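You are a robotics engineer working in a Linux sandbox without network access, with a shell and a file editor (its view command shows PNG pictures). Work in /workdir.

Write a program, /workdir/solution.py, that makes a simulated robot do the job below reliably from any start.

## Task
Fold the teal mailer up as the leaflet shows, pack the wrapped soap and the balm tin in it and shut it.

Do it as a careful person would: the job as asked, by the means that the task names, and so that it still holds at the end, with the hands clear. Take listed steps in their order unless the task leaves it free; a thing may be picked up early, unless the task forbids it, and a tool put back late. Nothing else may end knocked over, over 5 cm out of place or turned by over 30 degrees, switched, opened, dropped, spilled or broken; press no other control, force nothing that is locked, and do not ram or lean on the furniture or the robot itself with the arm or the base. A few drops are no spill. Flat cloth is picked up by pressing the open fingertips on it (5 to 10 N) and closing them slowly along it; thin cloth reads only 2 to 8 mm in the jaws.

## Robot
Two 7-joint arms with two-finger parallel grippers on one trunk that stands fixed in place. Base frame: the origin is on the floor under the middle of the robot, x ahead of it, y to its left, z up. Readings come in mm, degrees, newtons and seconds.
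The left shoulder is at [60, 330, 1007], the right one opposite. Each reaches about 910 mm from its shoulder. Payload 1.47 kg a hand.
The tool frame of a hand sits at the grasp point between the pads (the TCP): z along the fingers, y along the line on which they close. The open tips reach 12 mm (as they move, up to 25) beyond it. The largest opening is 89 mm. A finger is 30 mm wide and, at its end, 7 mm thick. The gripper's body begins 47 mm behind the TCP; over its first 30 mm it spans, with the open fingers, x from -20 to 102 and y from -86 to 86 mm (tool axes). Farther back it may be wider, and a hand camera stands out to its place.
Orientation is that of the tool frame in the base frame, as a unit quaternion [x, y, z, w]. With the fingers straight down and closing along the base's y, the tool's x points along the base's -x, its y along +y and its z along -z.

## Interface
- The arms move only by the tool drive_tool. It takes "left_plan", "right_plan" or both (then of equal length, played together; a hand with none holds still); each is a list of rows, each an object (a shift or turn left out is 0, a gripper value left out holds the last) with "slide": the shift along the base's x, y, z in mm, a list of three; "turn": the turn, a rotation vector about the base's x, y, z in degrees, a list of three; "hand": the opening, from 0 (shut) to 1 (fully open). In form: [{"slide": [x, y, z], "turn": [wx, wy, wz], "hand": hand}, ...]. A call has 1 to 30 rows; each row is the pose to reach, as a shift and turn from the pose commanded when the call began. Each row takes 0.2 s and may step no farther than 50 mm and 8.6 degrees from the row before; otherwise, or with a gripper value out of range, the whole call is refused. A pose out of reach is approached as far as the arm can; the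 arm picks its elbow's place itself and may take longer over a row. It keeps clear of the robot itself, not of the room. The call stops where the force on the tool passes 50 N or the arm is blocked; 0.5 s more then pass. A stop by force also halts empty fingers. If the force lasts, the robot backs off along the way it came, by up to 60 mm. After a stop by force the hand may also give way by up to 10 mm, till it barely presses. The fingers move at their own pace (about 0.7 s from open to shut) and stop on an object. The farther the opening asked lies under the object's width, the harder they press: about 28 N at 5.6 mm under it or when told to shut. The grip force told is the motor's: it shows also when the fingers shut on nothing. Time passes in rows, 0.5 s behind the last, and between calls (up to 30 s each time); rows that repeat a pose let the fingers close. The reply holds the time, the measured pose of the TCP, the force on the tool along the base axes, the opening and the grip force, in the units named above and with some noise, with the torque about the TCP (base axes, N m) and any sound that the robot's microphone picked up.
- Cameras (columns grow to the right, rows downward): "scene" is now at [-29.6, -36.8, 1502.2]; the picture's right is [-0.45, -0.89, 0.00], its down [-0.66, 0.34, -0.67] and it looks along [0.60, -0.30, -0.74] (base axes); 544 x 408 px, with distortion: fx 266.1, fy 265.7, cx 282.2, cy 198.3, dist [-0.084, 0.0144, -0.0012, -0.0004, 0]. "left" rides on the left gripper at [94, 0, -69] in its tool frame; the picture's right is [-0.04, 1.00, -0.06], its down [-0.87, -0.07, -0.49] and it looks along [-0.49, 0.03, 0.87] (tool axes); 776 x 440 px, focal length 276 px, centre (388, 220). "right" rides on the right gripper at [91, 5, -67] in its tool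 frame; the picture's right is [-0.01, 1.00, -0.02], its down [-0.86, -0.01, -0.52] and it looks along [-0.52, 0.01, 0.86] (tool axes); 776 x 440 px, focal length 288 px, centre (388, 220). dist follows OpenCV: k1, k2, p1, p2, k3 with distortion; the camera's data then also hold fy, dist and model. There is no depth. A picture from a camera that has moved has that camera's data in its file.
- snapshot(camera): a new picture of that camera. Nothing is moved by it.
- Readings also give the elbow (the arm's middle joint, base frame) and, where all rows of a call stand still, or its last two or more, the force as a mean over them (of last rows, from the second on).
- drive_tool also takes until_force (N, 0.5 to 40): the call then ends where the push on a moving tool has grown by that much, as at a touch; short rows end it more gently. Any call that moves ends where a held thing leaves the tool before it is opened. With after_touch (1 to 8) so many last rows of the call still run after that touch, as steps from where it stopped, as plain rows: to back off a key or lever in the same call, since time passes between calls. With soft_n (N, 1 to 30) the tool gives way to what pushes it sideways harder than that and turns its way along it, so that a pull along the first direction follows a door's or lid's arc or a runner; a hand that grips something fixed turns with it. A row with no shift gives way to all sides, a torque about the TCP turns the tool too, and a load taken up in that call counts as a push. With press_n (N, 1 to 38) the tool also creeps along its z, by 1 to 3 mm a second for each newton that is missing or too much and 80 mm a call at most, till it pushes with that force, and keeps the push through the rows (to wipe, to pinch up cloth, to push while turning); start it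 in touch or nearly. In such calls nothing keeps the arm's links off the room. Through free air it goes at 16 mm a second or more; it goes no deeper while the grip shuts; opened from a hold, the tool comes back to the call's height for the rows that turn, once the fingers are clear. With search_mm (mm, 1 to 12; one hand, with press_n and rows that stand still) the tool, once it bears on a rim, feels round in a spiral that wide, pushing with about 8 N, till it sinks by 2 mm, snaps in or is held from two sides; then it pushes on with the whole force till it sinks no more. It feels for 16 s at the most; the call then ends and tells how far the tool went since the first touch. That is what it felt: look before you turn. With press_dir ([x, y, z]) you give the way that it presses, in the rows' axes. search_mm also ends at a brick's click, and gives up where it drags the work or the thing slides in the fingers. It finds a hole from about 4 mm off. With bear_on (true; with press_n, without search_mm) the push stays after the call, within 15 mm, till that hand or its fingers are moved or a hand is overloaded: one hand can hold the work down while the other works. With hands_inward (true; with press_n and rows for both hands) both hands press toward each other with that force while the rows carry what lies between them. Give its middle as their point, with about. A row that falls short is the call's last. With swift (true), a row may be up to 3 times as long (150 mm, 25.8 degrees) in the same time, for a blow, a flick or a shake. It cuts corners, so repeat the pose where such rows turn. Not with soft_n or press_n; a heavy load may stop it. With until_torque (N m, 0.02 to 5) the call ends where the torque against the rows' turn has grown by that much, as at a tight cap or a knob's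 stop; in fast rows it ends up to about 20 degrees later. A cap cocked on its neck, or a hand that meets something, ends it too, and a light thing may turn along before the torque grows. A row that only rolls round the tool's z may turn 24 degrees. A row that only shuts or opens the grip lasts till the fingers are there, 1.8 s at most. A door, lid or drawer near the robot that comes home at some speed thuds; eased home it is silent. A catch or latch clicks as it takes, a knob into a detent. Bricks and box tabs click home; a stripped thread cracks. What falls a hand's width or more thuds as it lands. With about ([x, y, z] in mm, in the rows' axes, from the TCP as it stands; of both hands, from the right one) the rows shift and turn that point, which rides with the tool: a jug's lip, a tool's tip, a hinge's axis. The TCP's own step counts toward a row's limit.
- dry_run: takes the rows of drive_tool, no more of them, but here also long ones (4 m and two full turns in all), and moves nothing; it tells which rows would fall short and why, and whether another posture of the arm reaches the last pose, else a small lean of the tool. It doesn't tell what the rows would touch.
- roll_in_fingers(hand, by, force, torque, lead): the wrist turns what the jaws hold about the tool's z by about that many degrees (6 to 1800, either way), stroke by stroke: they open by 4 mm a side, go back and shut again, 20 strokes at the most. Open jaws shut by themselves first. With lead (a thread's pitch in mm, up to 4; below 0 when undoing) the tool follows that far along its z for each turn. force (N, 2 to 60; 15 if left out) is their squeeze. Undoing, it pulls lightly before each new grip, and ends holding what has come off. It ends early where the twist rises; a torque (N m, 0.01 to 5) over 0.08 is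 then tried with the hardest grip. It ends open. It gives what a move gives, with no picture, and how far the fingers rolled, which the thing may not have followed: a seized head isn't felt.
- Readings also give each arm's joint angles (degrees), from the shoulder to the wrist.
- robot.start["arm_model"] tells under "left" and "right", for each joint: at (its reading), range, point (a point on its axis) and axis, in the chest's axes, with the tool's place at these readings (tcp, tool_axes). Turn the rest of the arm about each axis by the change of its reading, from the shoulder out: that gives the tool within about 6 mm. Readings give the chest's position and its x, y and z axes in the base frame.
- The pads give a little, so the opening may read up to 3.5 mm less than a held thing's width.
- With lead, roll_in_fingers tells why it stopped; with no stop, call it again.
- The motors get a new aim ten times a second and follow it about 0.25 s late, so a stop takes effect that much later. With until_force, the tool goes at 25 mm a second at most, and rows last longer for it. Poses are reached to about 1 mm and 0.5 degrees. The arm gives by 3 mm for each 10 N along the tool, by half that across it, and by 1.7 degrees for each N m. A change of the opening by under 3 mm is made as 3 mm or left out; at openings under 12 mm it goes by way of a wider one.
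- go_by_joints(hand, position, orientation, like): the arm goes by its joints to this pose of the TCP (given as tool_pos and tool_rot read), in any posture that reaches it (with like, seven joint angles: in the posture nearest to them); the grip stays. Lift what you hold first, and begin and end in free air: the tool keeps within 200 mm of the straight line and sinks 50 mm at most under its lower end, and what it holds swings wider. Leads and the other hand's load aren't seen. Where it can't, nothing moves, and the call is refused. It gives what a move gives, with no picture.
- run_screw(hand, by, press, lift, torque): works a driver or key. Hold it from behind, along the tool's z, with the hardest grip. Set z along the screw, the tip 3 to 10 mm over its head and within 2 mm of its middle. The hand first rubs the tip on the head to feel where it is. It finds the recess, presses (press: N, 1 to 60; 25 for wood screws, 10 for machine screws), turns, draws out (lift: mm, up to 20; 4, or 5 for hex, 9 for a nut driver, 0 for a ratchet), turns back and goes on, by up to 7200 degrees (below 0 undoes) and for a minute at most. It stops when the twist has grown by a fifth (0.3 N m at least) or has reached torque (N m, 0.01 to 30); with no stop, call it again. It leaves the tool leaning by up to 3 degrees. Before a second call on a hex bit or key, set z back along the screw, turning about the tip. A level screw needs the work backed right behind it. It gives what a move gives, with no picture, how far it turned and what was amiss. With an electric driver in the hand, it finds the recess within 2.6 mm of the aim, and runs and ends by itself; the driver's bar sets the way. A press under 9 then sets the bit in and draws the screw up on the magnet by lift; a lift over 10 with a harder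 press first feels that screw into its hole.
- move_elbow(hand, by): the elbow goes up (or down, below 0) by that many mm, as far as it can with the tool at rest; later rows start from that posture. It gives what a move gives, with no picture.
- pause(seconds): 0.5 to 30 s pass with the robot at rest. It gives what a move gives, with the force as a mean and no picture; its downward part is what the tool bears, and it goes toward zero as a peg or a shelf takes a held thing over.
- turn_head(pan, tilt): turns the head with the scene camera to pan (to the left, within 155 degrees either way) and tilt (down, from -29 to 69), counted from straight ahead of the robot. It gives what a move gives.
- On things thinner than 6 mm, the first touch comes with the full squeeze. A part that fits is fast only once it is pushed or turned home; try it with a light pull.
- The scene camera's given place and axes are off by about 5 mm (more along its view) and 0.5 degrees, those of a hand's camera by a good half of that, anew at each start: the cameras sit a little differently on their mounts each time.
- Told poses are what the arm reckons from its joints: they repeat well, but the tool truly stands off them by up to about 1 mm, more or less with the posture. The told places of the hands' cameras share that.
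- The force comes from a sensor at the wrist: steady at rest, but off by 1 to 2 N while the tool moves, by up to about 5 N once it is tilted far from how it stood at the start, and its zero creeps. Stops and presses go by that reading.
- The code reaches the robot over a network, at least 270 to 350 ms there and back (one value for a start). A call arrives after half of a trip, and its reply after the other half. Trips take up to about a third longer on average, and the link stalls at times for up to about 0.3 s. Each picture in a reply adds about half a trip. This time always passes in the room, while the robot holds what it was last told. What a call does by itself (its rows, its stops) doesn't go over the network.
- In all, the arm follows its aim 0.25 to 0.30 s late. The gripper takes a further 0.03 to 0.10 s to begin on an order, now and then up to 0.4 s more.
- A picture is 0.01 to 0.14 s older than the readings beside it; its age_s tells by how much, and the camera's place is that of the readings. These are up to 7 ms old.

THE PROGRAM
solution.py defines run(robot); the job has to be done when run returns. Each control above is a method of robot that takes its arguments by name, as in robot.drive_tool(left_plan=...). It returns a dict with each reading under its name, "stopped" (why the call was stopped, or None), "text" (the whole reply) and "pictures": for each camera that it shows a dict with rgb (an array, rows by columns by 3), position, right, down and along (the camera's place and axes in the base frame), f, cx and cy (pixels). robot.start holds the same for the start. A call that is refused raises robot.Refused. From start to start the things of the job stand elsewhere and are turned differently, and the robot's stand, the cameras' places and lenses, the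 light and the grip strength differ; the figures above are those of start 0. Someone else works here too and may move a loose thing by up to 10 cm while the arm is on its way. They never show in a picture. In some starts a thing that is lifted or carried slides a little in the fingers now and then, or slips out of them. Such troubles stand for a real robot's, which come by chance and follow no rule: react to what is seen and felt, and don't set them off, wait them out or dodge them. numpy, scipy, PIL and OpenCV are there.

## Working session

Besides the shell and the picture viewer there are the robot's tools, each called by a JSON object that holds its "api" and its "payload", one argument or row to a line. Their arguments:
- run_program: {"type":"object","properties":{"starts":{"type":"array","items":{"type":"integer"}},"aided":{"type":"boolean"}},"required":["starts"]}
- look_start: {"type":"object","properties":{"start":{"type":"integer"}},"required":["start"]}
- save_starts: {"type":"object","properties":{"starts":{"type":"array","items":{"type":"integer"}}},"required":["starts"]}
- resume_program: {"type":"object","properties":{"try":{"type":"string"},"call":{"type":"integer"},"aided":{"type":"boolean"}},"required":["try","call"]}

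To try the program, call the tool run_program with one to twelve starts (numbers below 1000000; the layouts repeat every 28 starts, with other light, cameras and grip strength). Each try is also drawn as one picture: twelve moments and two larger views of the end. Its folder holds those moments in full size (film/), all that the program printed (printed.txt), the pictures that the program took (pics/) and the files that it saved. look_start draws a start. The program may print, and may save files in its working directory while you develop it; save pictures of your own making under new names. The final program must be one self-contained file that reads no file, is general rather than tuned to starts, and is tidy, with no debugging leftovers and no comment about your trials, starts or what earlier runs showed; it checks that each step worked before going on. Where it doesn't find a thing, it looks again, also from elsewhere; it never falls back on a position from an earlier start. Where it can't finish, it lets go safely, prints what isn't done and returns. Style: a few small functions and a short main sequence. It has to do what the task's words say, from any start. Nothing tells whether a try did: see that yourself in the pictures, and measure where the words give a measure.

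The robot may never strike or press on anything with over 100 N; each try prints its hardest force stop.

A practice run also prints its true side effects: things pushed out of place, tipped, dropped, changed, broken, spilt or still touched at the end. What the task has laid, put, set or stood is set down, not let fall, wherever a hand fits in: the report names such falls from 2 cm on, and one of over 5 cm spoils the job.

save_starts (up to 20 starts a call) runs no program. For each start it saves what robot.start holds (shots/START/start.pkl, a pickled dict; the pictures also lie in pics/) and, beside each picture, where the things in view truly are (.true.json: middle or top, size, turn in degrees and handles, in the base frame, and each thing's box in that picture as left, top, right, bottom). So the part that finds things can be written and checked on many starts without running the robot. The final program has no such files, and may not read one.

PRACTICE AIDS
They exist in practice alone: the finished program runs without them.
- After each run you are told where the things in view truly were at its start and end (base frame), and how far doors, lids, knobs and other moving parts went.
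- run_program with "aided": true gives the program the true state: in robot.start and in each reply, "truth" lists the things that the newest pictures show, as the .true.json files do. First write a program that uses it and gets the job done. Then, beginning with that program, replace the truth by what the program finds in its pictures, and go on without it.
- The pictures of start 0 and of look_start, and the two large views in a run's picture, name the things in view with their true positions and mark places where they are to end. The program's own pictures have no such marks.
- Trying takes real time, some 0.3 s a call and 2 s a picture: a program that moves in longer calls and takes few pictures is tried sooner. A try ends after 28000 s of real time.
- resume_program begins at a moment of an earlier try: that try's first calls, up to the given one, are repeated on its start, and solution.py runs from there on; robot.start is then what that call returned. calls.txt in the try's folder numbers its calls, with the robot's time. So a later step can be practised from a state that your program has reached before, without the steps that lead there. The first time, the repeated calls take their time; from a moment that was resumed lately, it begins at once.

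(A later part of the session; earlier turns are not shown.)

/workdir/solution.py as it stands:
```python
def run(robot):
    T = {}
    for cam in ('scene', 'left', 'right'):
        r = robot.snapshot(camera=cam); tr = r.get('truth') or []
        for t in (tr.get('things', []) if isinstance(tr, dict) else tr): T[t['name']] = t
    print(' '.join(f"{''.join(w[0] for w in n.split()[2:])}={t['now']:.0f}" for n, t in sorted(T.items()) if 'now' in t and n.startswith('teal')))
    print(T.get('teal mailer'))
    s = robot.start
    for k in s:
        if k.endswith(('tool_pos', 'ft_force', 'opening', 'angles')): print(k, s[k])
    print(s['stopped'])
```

{"api": "resume_program", "payload": {
  "try": "089_start106",
  "call": 262,
  "aided": true
}}

```text
start 106: the program ran to its end; ended at 646 s after 3 calls; force stops 0; side effects: gift box left front ear is still touched; gift box right side is still touched; gift box right inner is still touched; picture: runs/090_start106/film.png
truly, at the start (base frame, mm): teal mailer middle [427.0, -111.0, 751.0], turned -50.0 degrees; wrapped soap middle [523.0, -420.0, 759.0], turned 179.0 degrees; teal mailer inside top [430.0, -108.0, 752.0], turned -50.0 degrees; balm tin middle [398.0, -471.0, 758.0], turned -79.0 degrees; teal mailer left outer wall middle [347.0, -17.0, 751.0], turned to -0.0 degrees (shut 90.0, open 0.0); teal mailer right front ear middle [437.0, -253.0, 751.0], turned to -0.0 degrees (shut 90.0, open 0.0); teal mailer left wall top middle [326.0, 8.0, 751.0], turned to 0.0 degrees (shut 90.0, open 0.0); teal mailer left back ear middle [417.0, 32.0, 751.0], turned to 0.0 degrees (shut 90.0, open 0.0); teal mailer left front ear middle [288.0, -78.0, 751.0], turned to -0.0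 degrees (shut 90.0, open 0.0); teal mailer back wall middle [493.0, -55.0, 751.0], turned to -0.0 degrees (shut 90.0, open 0.0); teal mailer front wall middle [362.0, -166.0, 751.0], turned to 0.0 degrees (shut 90.0, open 0.0); teal mailer left inner wall middle [305.0, 33.0, 751.0], turned to 0.0 degrees (shut 90.0, open 0.0); teal mailer left lid wing middle [491.0, 79.0, 751.0], turned to 0.0 degrees (shut 90.0, open 0.0); teal mailer lid middle [557.0, 0.0, 751.0], turned to -0.0 degrees (shut 90.0, open 0.0); teal mailer right outer wall middle [507.0, -204.0, 751.0], turned to -0.0 degrees (shut 90.0, open 0.0); teal mailer right inner wall middle [549.0, -254.0, 751.0], turned to 0.0 degrees (shut 90.0, open 0.0)
truly, at the end (base frame, mm): teal mailer middle [494.0, -64.0, 751.0], turned -96.0 degrees; wrapped soap middle [523.0, -420.0, 759.0], turned 179.0 degrees; teal mailer inside top [498.0, -65.0, 752.0], turned -96.0 degrees; balm tin middle [398.0, -471.0, 758.0], turned -79.0 degrees; teal mailer right wall top middle [485.0, -155.0, 813.0], turned to 25.6 degrees (shut 90.0, open 0.0); teal mailer right inner wall middle [487.0, -132.0, 797.0], turned to 105.3 degrees (shut 90.0, open 0.0); teal mailer right outer wall middle [485.0, -157.0, 781.0], turned to 90.4 degrees (shut 90.0, open 0.0); teal mailer right front ear middle [453.0, -151.0, 779.0], turned to 90.0 degrees (shut 90.0, open 0.0); teal mailer left wall top middle [508.0, 69.0, 798.0], turned to 1.2 degrees (shut 90.0, open 0.0); teal mailer left outer wall middle [506.0, 48.0, 773.0], turned to 49.0 degrees (shut 90.0, open 0.0); teal mailer left front ear middle [472.0, 29.0, 779.0], turned to 87.3 degrees (shut 90.0, open 0.0); teal mailer left back ear middle [549.0, 28.0,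 786.0], turned to 73.6 degrees (shut 90.0, open 0.0); teal mailer left inner wall middle [510.0, 89.0, 823.0], turned to 1.3 degrees (shut 90.0, open 0.0); teal mailer front wall middle [438.0, -59.0, 780.0], turned to 89.6 degrees (shut 90.0, open 0.0); teal mailer left lid wing middle [605.0, 29.0, 856.0], turned to 0.0 degrees (shut 90.0, open 0.0); teal mailer back wall middle [562.0, -71.0, 778.0], turned to 67.5 degrees (shut 90.0, open 0.0)
truly, parts that move: teal mailer left outer wall turns from 90 (shut) to 0 (open) degrees: -0 at the start, -0 to 94.4 on the way, 49 at the end; teal mailer right front ear turns from 90 (shut) to 0 (open) degrees: -0 at the start, -4.5 to 135.3 on the way, 90 at the end; teal mailer left wall top turns from 90 (shut) to 0 (open) degrees: 0 at the start, -0.3 to 14.4 on the way, 1.2 at the end; teal mailer left back ear turns from 90 (shut) to 0 (open) degrees: 0 at the start, -5.5 to 132.5 on the way, 73.6 at the end; teal mailer left front ear turns from 90 (shut) to 0 (open) degrees: -0 at the start, -4.5 to 135.8 on the way, 87.3 at the end; teal mailer back wall turns from 90 (shut) to 0 (open) degrees: -0 at the start, -0 to 90.6 on the way, 67.5 at the end; teal mailer front wall turns from 90 (shut) to 0 (open) degrees: 0 at the start, 0 to 136.9 on the way, 89.6 at the end; teal mailer left inner wall turns from 90 (shut) to 0 (open) degrees: 0 at the start, -0.1 to 12 on the way, 1.3 at the end
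bw=68 fw=90 lbe=74 lfe=87 liw=1 llw=0 low=49 lwt=1 rbe=92 rfe=90 riw=105 row=90 rwt=26
{'name': 'teal mailer', 'centre': [494.0, -64.0, 751.0], 'size': [186.0, 113.0, 3.0], 'yaw': -96.0, 'tilt': 0, 'foot_top_z': [749.0, 752.0]}
left_tool_pos [506.2, 22.3, 819.9]
left_ft_force [1.3, -0.3, 2.8]
left_opening 21.7
left_joint angles [33.5, 24.4, 1.2, 110.3, -1.1, 45.4, 118.9]
right_tool_pos [478.4, -140.9, 818.3]
right_ft_force [-8.4, -0.2, 29.7]
right_opening 36.4
right_joint angles [17.6, 9.5, 6.9, 133.9, -4.1, 32.8, -146.7]
None
```

```bash
cd /workdir && python3 mk.py final && cmp solution.py dev/final_089.py && wc -l dev/f*.py && cat mk.py
```

```text
1630 lines
   148 dev/f1_card.py
   212 dev/f2_sight.py
   205 dev/f3_table.py
   269 dev/f4_arms.py
   426 dev/f5_fold.py
   312 dev/f6_pack.py
    58 dev/f7_run.py
    89 dev/f9_debug.py
  1630 dev/final_089.py
  3349 total
# usage: mk.py [final] [last=N] [strict=0] [from=RUN:STEP]
import sys,glob,pickle,zlib,base64
o=dict(a.split('=') for a in sys.argv[1:] if '=' in a)
s=''.join(open(f).read() for f in sorted(glob.glob('/workdir/dev/f[1-8]_*.py')))
if 'final' not in sys.argv:
    saved=''
    if 'from' in o:
        r,i=o['from'].split(':'); f=glob.glob(f'/workdir/runs/{r}*/step{i}.pkl')[0]; b=open(f,'rb').read()
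        saved=base64.b64encode(zlib.compress(b)).decode(); print('resume',f.split('/')[-2],'call',pickle.loads(b)['calls'])
    s+=open('/workdir/dev/f9_debug.py').read()+f"LAST={o.get('last',99)}; STRICT={o.get('strict',1)}; SAVED={saved!r}\n"
    if 'exp' in o: s+=open(o['exp']).read()
compile(s,'solution','exec'); open('/workdir/solution.py','w').write(s); print(s.count('\n'),'lines')
```

```bash
cd /workdir && cat dev/f5*.py
```

```text
# ---------------------------------------------------------------- laying the flat card ready

def standby_pose(hand, from_wall=150):
    """A place above the hand's side of the flat card, from which its camera looks down on it."""
    mailer, table = hand.cell.mailer, hand.cell.table
    point = mailer.origin + turn(0, 0, mailer['yaw']) @ PIVOT + table.axes @ (0, -240 * hand.side, 170)
    point += table.axes[:, 1] * max(0, from_wall - table.inside(point)[1])
    point += table.axes[:, 0] * (np.clip(hand.reach(point), 450, 590) - hand.reach(point))
    return np.r_[point, hand.bearing(point), 0, 0, 0]


def look_at_table(cell):
    views = cell.look()
    cell.table.survey(views, cell.mailer)
    cell.table.spot_goods(views, cell.mailer)


def find_card(cell):
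    """Finds the flat card, turning the head if need be, and maps the table around it."""
    views = [View(camera, picture) for camera, picture in cell.robot.start['pictures'].items()]
    for pan in (0, -40, 40, None):
        cell.mailer = Mailer()
        cell.mailer.search(views, np.arange(-270, 90, 12))
        if cell.mailer.fit(views):
            cell.table.survey(views, cell.mailer)
            cell.table.spot_goods(views, cell.mailer)
            return True
        if pan is not None:
            cell.robot.turn_head(pan=pan, tilt=52)
            views = [cell.view(camera) for camera in ('scene', 'left', 'right')]
    return False


def calibrate(cell):
    """Looks again with both hands turned round and feels the card, which tells the cameras' errors."""
    left, right = cell.hands[LEFT], cell.hands[RIGHT]
    away = cell.table.axes[:, 1] * max(0, 220 - cell.table.inside(right.pose[:3])[1])
    unwind = np.clip(right.bearing(right.pose[:3]) - right.pose[3], -30, 30)
    cell.drive({left: [opened(left.pose, 0)], right: [opened(right.pose + np.r_[away, unwind, 0, 0, 0], 0)]})
    left.swing(standby_pose(left))
    right.swing(standby_pose(right, from_wall=260))
    look_at_table(cell)
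    hand = cell.hands[int(leading_side(cell.mailer.origin))]
    cell.hands[-hand.side].travel(standby_pose(cell.hands[-hand.side]), 170)
    hand.travel(np.r_[cell.mailer.origin + (0, 0, 18), hand.bearing(cell.mailer.origin), 0, 0, 0], 100)
    felt = hand.touch(32)
    if felt:
        hand.stay(4, press_n=3, press_dir=DOWN)
        cell.mailer.measure('z', cell.mailer['z'] + hand.tips()[2] - THICK, 0.3)
    hand.travel(standby_pose(hand), 100)
    look_at_table(cell)
    return felt


def slide_poses(hand, way):
    """The poses of a hand whose open fingertips ride on the side flap on its own side of the card."""
    flap = hand.side * np.sign(-sin(way[len(way) // 2, 2]) or 1)
    points = np.c_[way[:, :2] + 122 * flap * np.c_[cos(way[:, 2]), sin(way[:, 2])], [hand.cell.mailer['z']] * len(way)]
    middle = len(way) // 2
    cameras = way[:, 2] - way[middle, 2] + wrapped(way[middle, 2], hand.bearing(points[middle]) + 20 * hand.side, 180)
    return np.c_[points, cameras, [(0, 0, WIDEST)] * len(way)]


def slide_stroke(cell, way):
    hand = min(cell.hands.values(), key=lambda hand: max(abs(hand.reach(pose[:3]) - 500) for pose in slide_poses(hand, way)))
    poses = slide_poses(hand, way)
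    cell.hands[-hand.side].travel(standby_pose(cell.hands[-hand.side]), 170)
    hand.travel(np.r_[raised(poses[0], 110)[:3], hand.pose[3:6], WIDEST], 110)
    hand.swing(raised(poses[0], 110))
    hand.travel(raised(poses[0], 10), 10)
    hand.touch(14)
    hand.stay(4, press_n=14, press_dir=DOWN, bear_on=True)
    hand.go(*(hand.pose + poses - poses[0]), press_n=14, press_dir=DOWN, bear_on=True)
    hand.rise(110)
    cell.mailer.state.update(zip(('x', 'y', 'yaw'), way[-1]))
    hand.swing(np.r_[hand.pose[:3], hand.bearing(hand.pose[:3]), 0, 0, 0])
    hand.travel(standby_pose(hand), 110)


def lay_ready(cell):
    """Slides the flat card, stroke by stroke, to where both hands can work on it."""
    for tolerance in range(12, 32, 2):
        way = plan_slide(cell.table, cell.mailer, cell.shoulders)
        if np.linalg.norm(way[-1, :2] - way[0, :2]) < tolerance and abs(way[-1, 2] - way[0, 2]) < 5:
            cell.lead = int(leading_side(cell.mailer.origin))
            cell.station = station_near(cell.mailer.origin, cell.shoulders)
            return True
        slide_stroke(cell, ndimage.uniform_filter1d(np.r_[way[:1], way[:20], way[:20][-1:]], 3, 0, mode='nearest'))
        cell.table.spot_goods(cell.look(), cell.mailer)
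    return False


# ---------------------------------------------------------------- holding the work

def hold_down(hand, x, y, camera, lean):
    """Pins the card to the table with the shut fingers, leaning less where the wrist would come straight."""
    bend = hand.chain.solve(hand.at(x, y, 0, camera, lean))[0][5]
    lean = np.clip(lean[0] + bend - 16, 0, lean[0]), lean[1]
    hand.park(camera)
    hand.travel(hand.at(x, y, 18, camera, lean), 100)
    if not hand.touch(22):
        raise Failed('no card under the holding hand')
    hand.holding = 'down'
    hand.stay(10, press_n=32, press_dir=DOWN, bear_on=True, soft_n=2)
    hand.stay(3, press_n=32, press_dir=DOWN, bear_on=True)


def hold_ears(hand):
    """Pinches the tips of the two ears on its side."""
    def at(x, z, opening):
        return hand.at(x, 1 - (z - 20) * sin(5), z, FORWARD, (0, -5), opening)

    hand.travel(at(97, 70, 21), 110)
    hand.go(at(97, 26, 21), at(94, 26, 17), *[at(91, 26, 12)] * 2, at(90, 20, 12), *[at(90, 20, 0)] * 4, step=6)
    hand.holding = 'ears'
    if not 1.5 < hand.read('opening') < 6:
        fold_ears(hand.cell, hand.side, aloft=False)
        raise Failed('the ears had to be turned in again')


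def hold_upright(hand):
    """Sets a fingertip on each ear and draws them in, down and together, so that both walls stand upright."""
    def at(x, z, opening):
        return hand.at(x, -1, z, OUTWARD, opening=opening)

    hand.travel(at(99, 66, 50), 120)
    if not hand.touch(16):
        raise Failed('no ears under the holding hand')
    hand.go(at(98, 56, 50), at(92, 54, 46), at(90, 50, 37), at(90, 44, 24), *[at(90, 39, 13)] * 2, step=1.2)
    hand.holding = 'down'
    if not 41 < hand.tips()[2] < 52:
        raise Failed('the walls do not come upright')
    hand.go(at(90, 45, 21), step=1.2)


def rock_walls(hand, rise=0):
    """Rocks the walls that a hand holds upright, so that the top of a side wall drops in between them."""
    if hand.holding == 'down':
        pose, sway = raised(hand.pose, rise), hand.at(0, 2.5, 0, 0) - hand.at(0, 0, 0, 0)
        hand.go(pose + sway, pose - sway, hand.pose, step=0.6)


def hold_wall(hand, y, z):
    """Grips the finished side wall."""
    def at(height, opening):
        return hand.at(89.5, y - (height - z) * sin(8), height, FORWARD, (0, -8), opening)

    hand.park(FORWARD)
    hand.travel(at(80, 30), 100)
    hand.go(at(z, 30), step=6, until_force=8)
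    hand.holding = 'wall'
    if not 6 < hand.grip(0) < 14:
        raise Failed('the side wall is not between the fingers')
    shift_box(hand.cell, *hand.cell.station)


def shift_box(cell, x, y, yaw):
    """Brings the box, which one hand grips, to this place; the other hand keeps beside it."""
    mailer = cell.mailer
    shift, angle = np.array([x, y, mailer['z']]) - mailer.origin, yaw - mailer['yaw']
    spin = turn(0, 0, angle)

    def along(pose):
        return np.r_[mailer.origin + shift + spin @ (pose[:3] - mailer.origin), pose[3] + angle, spin[:2, :2] @ pose[4:6], pose[6]]

    if np.linalg.norm(shift) > 15 or abs(angle) > 3:
        cell.drive({hand: [along(hand.pose)] for hand in cell.hands.values()}, step=6)
        mailer.state.update(x=x, y=y, yaw=yaw)


def let_go(hand):
    """Ends whatever hold the hand has, with the work standing on the table, and withdraws."""
    if hand.holding in ('ears', 'wall'):
        if hand.cell.lift:
            hand.go(raised(hand.pose, -hand.cell.lift), step=3, until_force=8)
            hand.cell.note_lift(0)
        hand.holding = None
        hand.grip(22)
    elif hand.holding in (SOAP, TIN):
        hand.holding = None
        if hand.read('opening') > hand.pose[6] + 3:
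            hand.go(raised(hand.pose, 3 - hand.tips()[2]), step=2, until_force=4)
        hand.grip(hand.read('opening') + 10)
    hand.holding = None
    hand.park()


# ---------------------------------------------------------------- folding the tray

class Flap:
    """Pushes the front (end=-1) or back (end=1) wall round its crease, with the fingers' narrow sides."""

    def __init__(self, hand, end, x, lean=15, opening=0):
        self.hand, self.end, self.x, self.lean, self.opening = hand, end, x, lean, opening
        self.length, self.camera = (153, 72) if end > 0 else (58.2, FORWARD)

    def at(self, out, z, twist=-4, leaning=1):
        return self.hand.at(self.x, self.end * (HALF_WIDTH + 15 + out), z, self.camera + self.end * twist,
                            (self.lean * leaning, 0), self.opening)

    def pushing(self, angle, overlap, preload=0):
        """The fingertips reach by overlap past the flap's edge, and are aimed by preload into it."""
        if angle <= 90:
            out, z = self.length * cos(angle), self.length * sin(angle) - overlap
        else:
            out, z = (self.length - overlap) * cos(angle), (self.length - overlap) * sin(angle)
        return self.at(out + THICK / 2 * sin(angle) - preload, z + THICK / 2 * (1 - cos(angle)))

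    def swing(self, start, end, overlap):
        self.hand.go(*[self.pushing(angle, overlap, 2) for angle in np.arange(end, start - 1, -3)[::-1]])

    def pry(self, force, angle):
        """Raises the flat flap. One finger presses on its edge and lifts it a little by friction;
        the other, which has stayed on the table, then takes it over."""
        hand, inward = self.hand, self.at(0, 0) - self.at(1, 0)
        hand.travel(self.at(self.length + 9, 6, 4, 0), 6)
        hand.touch(12, force=2)
        hand.go(hand.pose, hand.pose + inward * (8 + 0.4 * force), step=1, press_n=3, press_dir=DOWN, bear_on=True)
        lift = [self.at(self.length, 6 * share, 4, share) for share in np.linspace(0, 1, 10)]
        change = [self.at(self.length, 6, twist) for twist in range(4, -5, -2)]
        push = [self.pushing(np.degrees(np.arcsin(z / self.length)), z / 22, np.interp(z, (15, 45), (0, -2)))
                for z in np.linspace(8, self.length * sin(angle), 30)]
        for poses in (lift, change, push):
            missing = force - self.end * hand.force()[1]
            hand.go(*(hand.pose + inward * np.clip(0.5 * missing, 0, 3) + poses - poses[0]))
        hand.cell.wait(3)
        hand.go(*[self.pushing(a, 10, -8) for a in np.linspace(angle, 20, 4)], self.at(self.length + 12, 10), step=25)
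        hand.sync()


def fold_front(cell, lead):
    holder, worker = cell.hands[lead], cell.hands[-lead]
    worker.park(FORWARD)
    hold_down(holder, 35, 0, BACKWARD, (22, 12))
    cell.look()
    flap = Flap(worker, -1, 22, lean=0)
    worker.travel(flap.at(72, 6), 90)
    if cell.mailer['front'] < 15:
        Flap(worker, -1, -33, opening=22).pry(11, 55)
    worker.go(flap.at(70, 6))
    flap.swing(15, 90, 8)
    flap.swing(93, 140, 12)
    cell.wait(8)
    worker.go(flap.at(3, 50), flap.at(45, 50), step=10)
    worker.park()
    let_go(holder)
    cell.look(('front', (82, 60, 35, 5)))
    return cell.mailer['front'] > 70


def raise_back(cell, lead):
    """Lifts the back wall with the lid on it half way, by the far edge of a wing."""
    holder, worker = cell.hands[-lead], cell.hands[lead]
    worker.park(75)
    hold_down(holder, 15, 15, 255, (15, -10))
    cell.look()
    flap = Flap(worker, 1, 104)
    worker.go(worker.at(170, 225, 90, 75), flap.at(165, 40), flap.at(165, 6))
    if cell.mailer['back'] < 8:
        Flap(worker, 1, 104, opening=22).pry(7, 45)
    flap.swing(10, 88, 16)
    cell.wait(3)
    worker.go(*[flap.pushing(a, 16) for a in range(80, 39, -10)], worker.at(190, 220, 110, 75), step=25)
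    worker.park()
    cell.look(('back', (40, 20, 5, 60, 80)), ('lid', (4,)))
    let_go(holder)
    return cell.mailer['back'] > 25


def fold_back(cell, lead):
    holder, worker = cell.hands[-lead], cell.hands[lead]
    worker.park(75)
    hold_down(holder, 185, 0, 240, (12, -4))
    cell.look()
    flap = Flap(worker, 1, 104)
    worker.go(worker.at(190, 215, 80, 75), flap.at(160, 50))
    worker.sync()
    flap.swing(36, 145, 32)
    cell.wait(8)
    worker.go(*[flap.pushing(a, 32) for a in range(140, 59, -10)], worker.at(190, 140, 110, 75), step=25)
    worker.park()
    cell.look(('back', (81, 60, 38)))
    return cell.mailer['back'] > 70


def fold_ear(hand, end):
    """Pushes the back (end=1) or front (end=-1) ear well past square, so that it stays turned in."""
    camera, lean = (-15, (28, -26)) if end > 0 else (OUTWARD, (15, 0))

    def at(x, y, z=30):
        return hand.at(x, end * y, z, camera, lean)

    hand.go(at(150, 88, 64), at(144, 88, 45), at(136, 88))
    hand.sync()
    hand.go(at(136, 70), at(133, 52), at(121, 37), at(105, 26), step=7)
    hand.go(at(88, 23), at(80, 26), at(75, 29), step=4)
    hand.cell.wait(5)
    hand.go(at(95, 15), at(130, 10, 36), hand.at(160, 0, 75, OUTWARD, (15, 0)), step=20)


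def hold_aloft(cell, side):
    """Lifts the box by the ears of one side."""
    holder = cell.hands[side]
    if holder.holding != 'ears':
        clear_hands(cell)
        holder.park(FORWARD)
        cell.look()
        hold_ears(holder)
        holder.go(raised(holder.pose, 47), step=6)
        cell.note_lift(47)
        shift_box(cell, *cell.station)


def fold_ears(cell, side, aloft):
    holder, worker = cell.hands[-side], cell.hands[side]
    if aloft:
        hold_aloft(cell, -side)
    else:
        clear_hands(cell)
        cell.look()
        hold_down(holder, 55, -8, OUTWARD, (10, -4))
    worker.park(OUTWARD)
    cell.look()
    fold_ear(worker, 1)
    fold_ear(worker, -1)
    ears = [('back ear', side), ('front ear', side)]
    cell.look(*[(ear, (80, 45, 5)) for ear in ears])
    worker.park()
    return min(cell.mailer[ear] for ear in ears) > 60


def raise_side(cell, side):
    """Bends the outer wall up; the box is held aloft so that a finger gets under the flap."""
    worker = cell.hands[side]
    hold_aloft(cell, -side)
    worker.park(255)
    cell.look()

    def at(angle, radius):
        return worker.at(HALF_LENGTH + 15 + radius * cos(angle), -8, radius * sin(angle) - 17, 250)

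    worker.travel(at(0, 135), 75)
    worker.go(at(0, 119), step=2)
    worker.go(*[at(a, 118) for a in range(2, 107, 2)])
    cell.wait(6)
    worker.go(*[at(a, 125) for a in range(100, 39, -10)], at(45, 158), step=25)
    worker.park()
    cell.look((('outer', side), (49, 25, 0)), (('top', side), (17,)), (('inner', side), (1,)))
    return cell.mailer['outer', side] > 35


def at_side_wall(hand, x, z, opening):
    return hand.at(x, -8 - z * sin(4), z, FORWARD - max(0, x - 125) / 8, (0, -4), opening)


def stand_outer_wall(hand):
    """Pushes the outer wall upright with the back of a finger: by the flap's edge, or by the bend if it is curled."""
    length, overlap, opening = (60, 6, 45) if hand.side in hand.cell.curled else (121, 15, 0)
    first = np.clip(hand.cell.mailer['outer', hand.side] - 8, 15, 35)
    arc = [(HALF_LENGTH + max(14, opening / 2 + 9) + length * cos(a), length * sin(a) - overlap) for a in np.linspace(first, 85, 14)]
    hand.go(*[at_side_wall(hand, arc[0][0] + 36, z, opening) for z in (140, arc[0][1] + 6)])
    hand.sync()
    hand.go(*[at_side_wall(hand, x, z, opening) for x, z in arc], step=8)


def roll_inner_wall(hand, holder):
    """Tips the inner wall over the ears with the same finger, then pinches it down against them."""
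    at = partial(at_side_wall, hand)

    def on_inner_wall(angle):
        top = min(90, 0.65 * angle)
        return (HALF_LENGTH - 7 * sin(top) - 38 * sin(angle) + THICK / 2 * cos(angle),
                61 + 7 * cos(top) + 38 * cos(angle) + THICK / 2 * sin(angle))

    if hand.side in hand.cell.curled:
        hand.go(*[at(x + 29, z, 45) for x, z in ((92, 59), (87, 62), (78, 61), (60, 58))], step=2)
    else:
        hand.go(*[at(125, 106, 45)] * 3, *[at(x + 29, z, 45) for x, z in map(on_inner_wall, range(0, 91, 15))], step=5)
    hand.cell.curled.add(hand.side)
    closing = [at((x + 97) / 2, z, 97 - x) for x, z in map(on_inner_wall, range(105, 151, 15))]
    hand.go(*closing[:2], step=4)
    rock_walls(holder)
    hand.go(*closing[2:], step=4)
    if hand.force()[2] < 9:
        hand.go(at(82, 10, 31), at(84, 10, 24), at(86, 10, 17), at(88, 10, 10), *[at(89, 10, 0)] * 3, step=3)
    if not 7 < hand.read('opening') < 14:
        hand.grip(hand.read('opening') + 25)
        raise Failed('the inner wall does not lie against the ears')
    hand.go(*[at(89.5, 12, 12.5)] * 3)
    rock_walls(holder)
    hand.go(*[at(89.5, 12, 26)] * 3, at(89.5, 75, 26))
    hand.go(*[at(87, 75, 0)] * 3, at(87, 70, 0))


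def lock_side(cell, side, other_done):
    """Rolls the inner wall in and presses on its top till the tabs click into the floor."""
    holder, worker = cell.hands[-side], cell.hands[side]
    clear_hands(cell)
    holder.park(FORWARD if other_done else OUTWARD)
    worker.park(FORWARD)
    if side in cell.curled:
        for panel, angle in (('top', 52), ('inner', 61)):
            cell.mailer.expect((panel, side), angle, 8)
    cell.look((('outer', side), (50, 30, 90)))
    if other_done:
        hold_wall(holder, -8, 25)
    else:
        hold_upright(holder)
    cell.look((('outer', side), (45, 25, 90)))
    stand_outer_wall(worker)
    cell.clicks = 0
    roll_inner_wall(worker, holder)
    if worker.touch(14):
        worker.stay(6, press_n=5, press_dir=DOWN, bear_on=True)
        for rise in (0, -3, 2):
            if cell.clicks < 2:
                rock_walls(holder, rise)
        worker.stay(6, press_n=16, press_dir=DOWN)
    worker.park()
    if cell.clicks < 2:
        return False
    for panel in ('front', 'back', *[(name, side) for name in ('front ear', 'back ear', 'outer', 'top', 'inner')]):
        cell.mailer.expect(panel, 90, 0.01)
    return True
```

```bash
cd /workdir && cat dev/f4*.py dev/f7*.py
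```

```text
# ---------------------------------------------------------------- the arms
# A hand's pose is seven numbers: the point between the fingertips (x, y, z), the heading of the
# side that carries the camera, the lean of the hand towards x and towards y, and the opening.

WIDEST = 88.8
OUTWARD, BACKWARD, FORWARD = 0, 90, 270  # where the camera stands, in the mailer's frame
DOWN = [0, 0, -1]


def tip_reach(opening):
    """How far the fingertips reach beyond the TCP."""
    return np.sqrt(55 ** 2 - (opening / 2 - 8.95) ** 2) - 30


def tool_pose(pose):
    axes = turn(-pose[5], pose[4], 0) @ turn(0, 0, pose[3]) @ turn(180, 0, 0)
    return pose[:3] - axes[:, 2] * tip_reach(pose[6]), axes


def raised(pose, by):
    return pose + (0, 0, by, 0, 0, 0, 0)


def opened(pose, opening):
    return np.r_[pose[:6], opening]


class Chain:
    """The joints of one arm."""

    def __init__(self, start, side):
        model, chest = start['arm_model'][HAND[side]], np.array(start['chest position'])
        self.side, self.rest, self.limits = side, np.array(model['at']), np.array(model['range'])
        self.points, self.axes = chest + model['point'], unit(np.array(model['axis']))
        self.tcp, self.tool_axes = chest + model['tcp'], np.array(model['tool_axes']).T

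    def forward(self, joints):
        """The tool's place and axes, and each joint's place and axis."""
        rotation, shift, points, axes = np.eye(3), np.zeros(3), [], []
        for point, axis, angle in zip(self.points, self.axes, joints - self.rest):
            points.append(rotation @ point + shift)
            axes.append(rotation @ axis)
            bend = turn(*axis * angle)
            rotation, shift = rotation @ bend, shift + rotation @ (point - bend @ point)
        return rotation @ self.tcp + shift, rotation @ self.tool_axes, np.array(points), np.array(axes)

    def solve(self, pose):
        """Joint angles for a pose, with the elbow up, and by how much they miss it."""
        place, tool_axes = tool_pose(pose)
        bearing = heading(place - self.points[0])
        joints = np.array([self.side * bearing, 10, 0, 110, 0, 60, self.side * (bearing - pose[3])])
        for tidying in [0.3] * 30 + [0] * 8:
            tcp, now, points, axes = self.forward(joints)
            miss = np.r_[(place - tcp) / 300, Rotation.from_matrix(tool_axes @ now.T).as_rotvec()]
            slopes = np.vstack([np.cross(axes, tcp - points).T / 300, axes.T])
            change = slopes.T @ np.linalg.solve(slopes @ slopes.T + 1e-3 * np.eye(6), miss)
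            twist = np.radians(joints) * (0, 0, 1, 0, 0.3, 0, 0.05)
            change -= tidying * (twist - np.linalg.pinv(slopes) @ slopes @ twist)
            joints = np.clip(joints + np.degrees(change) / max(1, np.abs(change).max() / 0.4),
                             self.limits[:, 0] + (2, 2, 2, 33, 2, 2, 2), self.limits[:, 1] - 2)
        return joints, 300 * np.linalg.norm(miss)

    def at_ease(self, pose):
        """Whether the arm reaches a pose without folding up, swinging its elbow out or twisting its forearm."""
        joints, miss = self.solve(pose)
        return miss < 3 and abs(joints[2]) < 20 and joints[3] < 172 and abs(joints[4]) < 50


class Hand:
    """One hand: the pose last commanded, what it holds, and its moves."""

    def __init__(self, cell, side):
        self.cell, self.side, self.name = cell, side, HAND[side]
        self.chain = Chain(cell.robot.start, side)
        self.shoulder = self.chain.points[0]
        self.holding = None
        self.pose = np.r_[0, 0, 0, self.bearing(self.read('tool_pos')), 0, 0, self.read('opening')]
        self.sync()

    def read(self, name):
        return np.array(self.cell.reply[f'{self.name}_{name}'], float)

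    def bearing(self, point):
        return heading(point - self.shoulder)

    def reach(self, point):
        return np.linalg.norm((point - self.shoulder)[:2])

    def sync(self, turned=True):
        """Takes the measured pose for the commanded one, as after a stop or a press."""
        if turned:
            axes = Rotation.from_quat(self.read('tool_rot')).as_matrix()
            lean = -unit(axes[:2, 2]) * np.degrees(np.arcsin(np.linalg.norm(axes[:2, 2])))
            camera = wrapped(heading(turn(lean[1], -lean[0], 0) @ axes[:, 0]), self.pose[3])
            self.pose = np.r_[self.pose[:3], camera, lean, self.pose[6]]
        self.pose = self.pose + np.r_[self.read('tool_pos') - tool_pose(self.pose)[0], 0, 0, 0, 0]

    def at(self, x, y, z, camera, lean=(0, 0), opening=0):
        """A pose given in the mailer's frame, as for the right hand."""
        mailer = self.cell.mailer
        axes = turn(0, 0, mailer['yaw']) * (self.side, 1, 1)
        camera = mailer['yaw'] + 90 + self.side * (camera - 90)
        return np.r_[mailer.origin + axes @ (x, y, z), camera, axes[:2, :2] @ lean, opening]

    def tips(self):
        """Where the fingertips are, in the mailer's frame, as for the right hand."""
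        along = Rotation.from_quat(self.read('tool_rot')).apply([0, 0, tip_reach(self.read('opening'))])
        return self.cell.mailer.local(self.read('tool_pos') + along) * (self.side, 1, 1)

    def force(self):
        return self.read('ft_force') @ turn(0, 0, self.cell.mailer['yaw']) * (self.side, 1, 1)

    def check_grip(self):
        """Notices when what the fingers held is gone."""
        if self.holding not in (None, 'down') and abs(self.read('opening') - self.pose[6]) < 1.4:
            lost, self.holding = self.holding, None
            self.cell.note_lift(0)
            raise Failed(f'the {self.name} hand has no grip on the {lost}')

    def go(self, *poses, **options):
        return self.cell.drive({self: poses}, **options)

    def stay(self, rows, **options):
        self.go(*[self.pose] * rows, **options)

    def grip(self, opening):
        self.go(*[opened(self.pose, opening)] * 4)
        return self.read('opening')

    def touch(self, depth, force=3):
        """Goes down gently; tells whether it met something."""
        return self.go(raised(self.pose, -depth), step=1, until_force=force)

    def rise(self, height):
        self.go(raised(self.pose, max(0, self.cell.mailer['z'] + height - self.pose[2])))
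        self.sync()

    def travel(self, pose, height):
        """Goes up, over and down to a pose in free air."""
        if self.pose[2] < self.cell.mailer['z'] + height - 5:
            self.rise(height)
        above = raised(pose, max(0, self.cell.mailer['z'] + height - pose[2]))
        self.go(above, above, pose, pose)
        self.sync()

    def swing(self, pose):
        """Goes to a pose by the joints, which also brings the elbow up; the grip stays."""
        pose = opened(pose, self.pose[6])
        place, axes = tool_pose(pose)
        self.cell.reply = self.cell.robot.go_by_joints(
            hand=self.name, position=place.tolist(), orientation=Rotation.from_matrix(axes).as_quat().tolist(),
            like=self.chain.solve(pose)[0].tolist())
        self.pose = pose
        self.sync()
        self.check_grip()
        if self.cell.reply['stopped']:
            raise Failed(self.cell.reply['stopped'])

    def park(self, camera=None, height=172):
        """Goes to wait beside the box, and turns the camera there if asked."""
        pose = self.at(175, -30, height - self.cell.lift, camera or 0)
        bearing = self.bearing(pose[:3])
        pose[:3] += turn(0, 0, bearing) @ (max(0, 380 - self.reach(pose[:3])), 0, 0)
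        pose[3] = np.clip(pose[3], bearing - 160, bearing + 160)
        upright = np.r_[pose[:3], self.pose[3], 0, 0, self.pose[6] if self.holding else 0]
        self.travel(upright, min(height, 110) - self.cell.lift)
        if camera is not None:
            self.swing(pose)


def rows_along(paths, step):
    """Cuts the hands' paths into rows short enough for drive_tool."""
    rows = [np.array([hand.pose for hand in paths])]
    for poses in zip(*paths.values()):
        start, change = rows[-1], np.array(poses) - rows[-1]
        shifts = np.linalg.norm(change[:, :3], axis=1) / step
        turns = (np.abs(change[:, 3]) + np.linalg.norm(change[:, 4:6], axis=1)) / 8
        count = int(np.ceil(max(1, *shifts, *turns)))
        rows += [start + change * (i + 1) / count for i in range(count)]
    return np.array(rows[1:])


def plan_for(hand, poses):
    """The rows of drive_tool that take a hand through these poses."""
    start, start_axes = tool_pose(hand.pose)
    plan = []
    for before, pose in zip([hand.pose, *poses], poses):
        place, axes = tool_pose(pose)
        plan.append({'slide': (place - start).tolist(),
                     'turn': Rotation.from_matrix(axes @ start_axes.T).as_rotvec(degrees=True).tolist()})
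        if abs(pose[6] - before[6]) > 1e-6:
            plan[-1]['hand'] = float(np.clip(pose[6] / WIDEST, 0, 1))
    return plan


class Cell:
    """The robot together with what it knows of the table and the mailer."""

    def __init__(self, robot):
        self.robot, self.reply = robot, robot.start
        self.mailer, self.table = Mailer(), Table()
        self.hands = {side: Hand(self, side) for side in HAND}
        self.shoulders = {side: hand.shoulder for side, hand in self.hands.items()}
        self.lead = RIGHT  # the side of the hand that is nearer to the work
        self.station = None  # the x, y and yaw at which both hands work best on the box
        self.lift = 0
        self.clicks = 0
        self.curled = set()  # the sides whose inner wall has been tipped over

    def drive(self, paths, step=30, **options):
        """Takes one hand or both through lists of poses; tells whether a touch ended the move."""
        rows = rows_along(paths, step)
        while len(rows):
            plans = {f'{hand.name}_plan': plan_for(hand, rows[:30, i]) for i, hand in enumerate(paths)}
            self.reply = self.robot.drive_tool(**plans, **options)
            stopped, text = self.reply['stopped'], self.reply['text']
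            self.clicks += sum(line.count('click') for line in text.splitlines() if line.startswith('heard'))
            for hand, pose in zip(paths, rows[:30][-1]):
                hand.pose = pose
                if stopped or 'press_n' in options:
                    hand.sync(turned=False)
            for hand in self.hands.values():
                hand.check_grip()
            if not stopped:
                rows = rows[30:]
            elif 'left the tool' in stopped:  # only a flap that the fingers were pushing
                rows = rows[min(len(rows) - 1, int(re.search(r'in row (\d+)', text).group(1))):]
                for hand in paths:
                    hand.pose = hand.pose if hand.holding else opened(hand.pose, hand.read('opening'))
                rows = rows_along(dict(zip(paths, rows.swapaxes(0, 1))), step)
            elif 'until_force' in options and 'blocked' not in stopped:
                return True
            else:
                raise Failed(stopped)
        return False

    def note_lift(self, height):
        """Notes that the box is now at this height above the table."""
        self.mailer.state['z'] += height - self.lift
        self.lift = height

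    def wait(self, seconds):
        self.reply = self.robot.pause(seconds=seconds)

    def view(self, camera):
        return View(camera, self.robot.snapshot(camera=camera)['pictures'][camera])

    def look(self, *creases):
        """Finds the mailer again. Each crease comes with the angles that it may have by now."""
        mailer = self.mailer
        views = [self.view('scene')] + [self.view(hand.name) for hand in self.hands.values() if hand.holding != 'down']
        for name, angles in creases:
            mailer.expect(name, angles[0], 8)
        for name, angles in creases:
            mailer.gauge(views, name, angles)
        for name in PANELS:
            if name != 'floor' and mailer.doubt(name) > 0.02:
                mailer.expect(name, mailer[name], max(3, mailer.doubt(name)))
        for name, doubt in (('x', 10), ('y', 10), ('yaw', 4)):
            mailer.expect(name, mailer[name], doubt)
        before = dict(mailer.state), mailer.spread.copy()
        if not mailer.fit(views):
            mailer.state, mailer.spread = before
            mailer.search(views, mailer['yaw'] + np.arange(-48, 49, 12))
            if not mailer.fit(views):
                raise Failed('the mailer is not where or how it should be')
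        return views


# ---------------------------------------------------------------- the job

def clear_hands(cell):
    """Takes the working hand out of the way first, then the holding one."""
    for hand in sorted(cell.hands.values(), key=lambda hand: hand.holding is not None):
        try:
            let_go(hand)
        except Failed as trouble:
            print(trouble)
            let_go(hand)


def attempt(cell, step, *arguments):
    """Runs a step until its own check passes, five times at the most."""
    for _ in range(5):
        try:
            if step(cell, *arguments):
                return True
        except (Failed, cell.robot.Refused) as trouble:
            print(f'{step.__name__}: {trouble}')
        with suppress(Failed):
            clear_hands(cell)
    return False


def steps(cell):
    yield 'find the mailer', find_card
    yield 'measure the table', calibrate
    yield 'lay the card ready', lay_ready
    lead = cell.lead
    yield 'fold the front wall', fold_front, lead
    yield 'raise the back wall', raise_back, lead
    yield 'fold the back wall', fold_back, lead
    for side in (LEFT, RIGHT):
        yield f'turn in the {HAND[side]} ears', fold_ears, side, side == RIGHT
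    for side in (RIGHT, LEFT):
        yield f'raise the {HAND[side]} outer wall', raise_side, side
    for side in (lead, -lead):
        yield f'lock the {HAND[side]} inner wall', lock_side, side, side != lead
    for name, end in ((SOAP, LEFT), (TIN, RIGHT)):
        yield f'pack the {name}', pack, name, end
    for side in HAND:
        yield f'fold the {HAND[side]} wing', fold_wing, side
    yield 'fold the tuck flap', fold_tuck, lead
    yield 'lower the lid', lower_lid
    yield 'tuck the flap in', tuck_in, lead
    yield 'press the lid shut', press_shut, lead


def run(robot):
    cell = Cell(robot)
    for what, step, *arguments in steps(cell):
        if not attempt(cell, step, *arguments):
            print(f'Not done: could not {what}, so the mailer is not packed and shut.')
            return
    print('The mailer is folded, packed and shut.')
```

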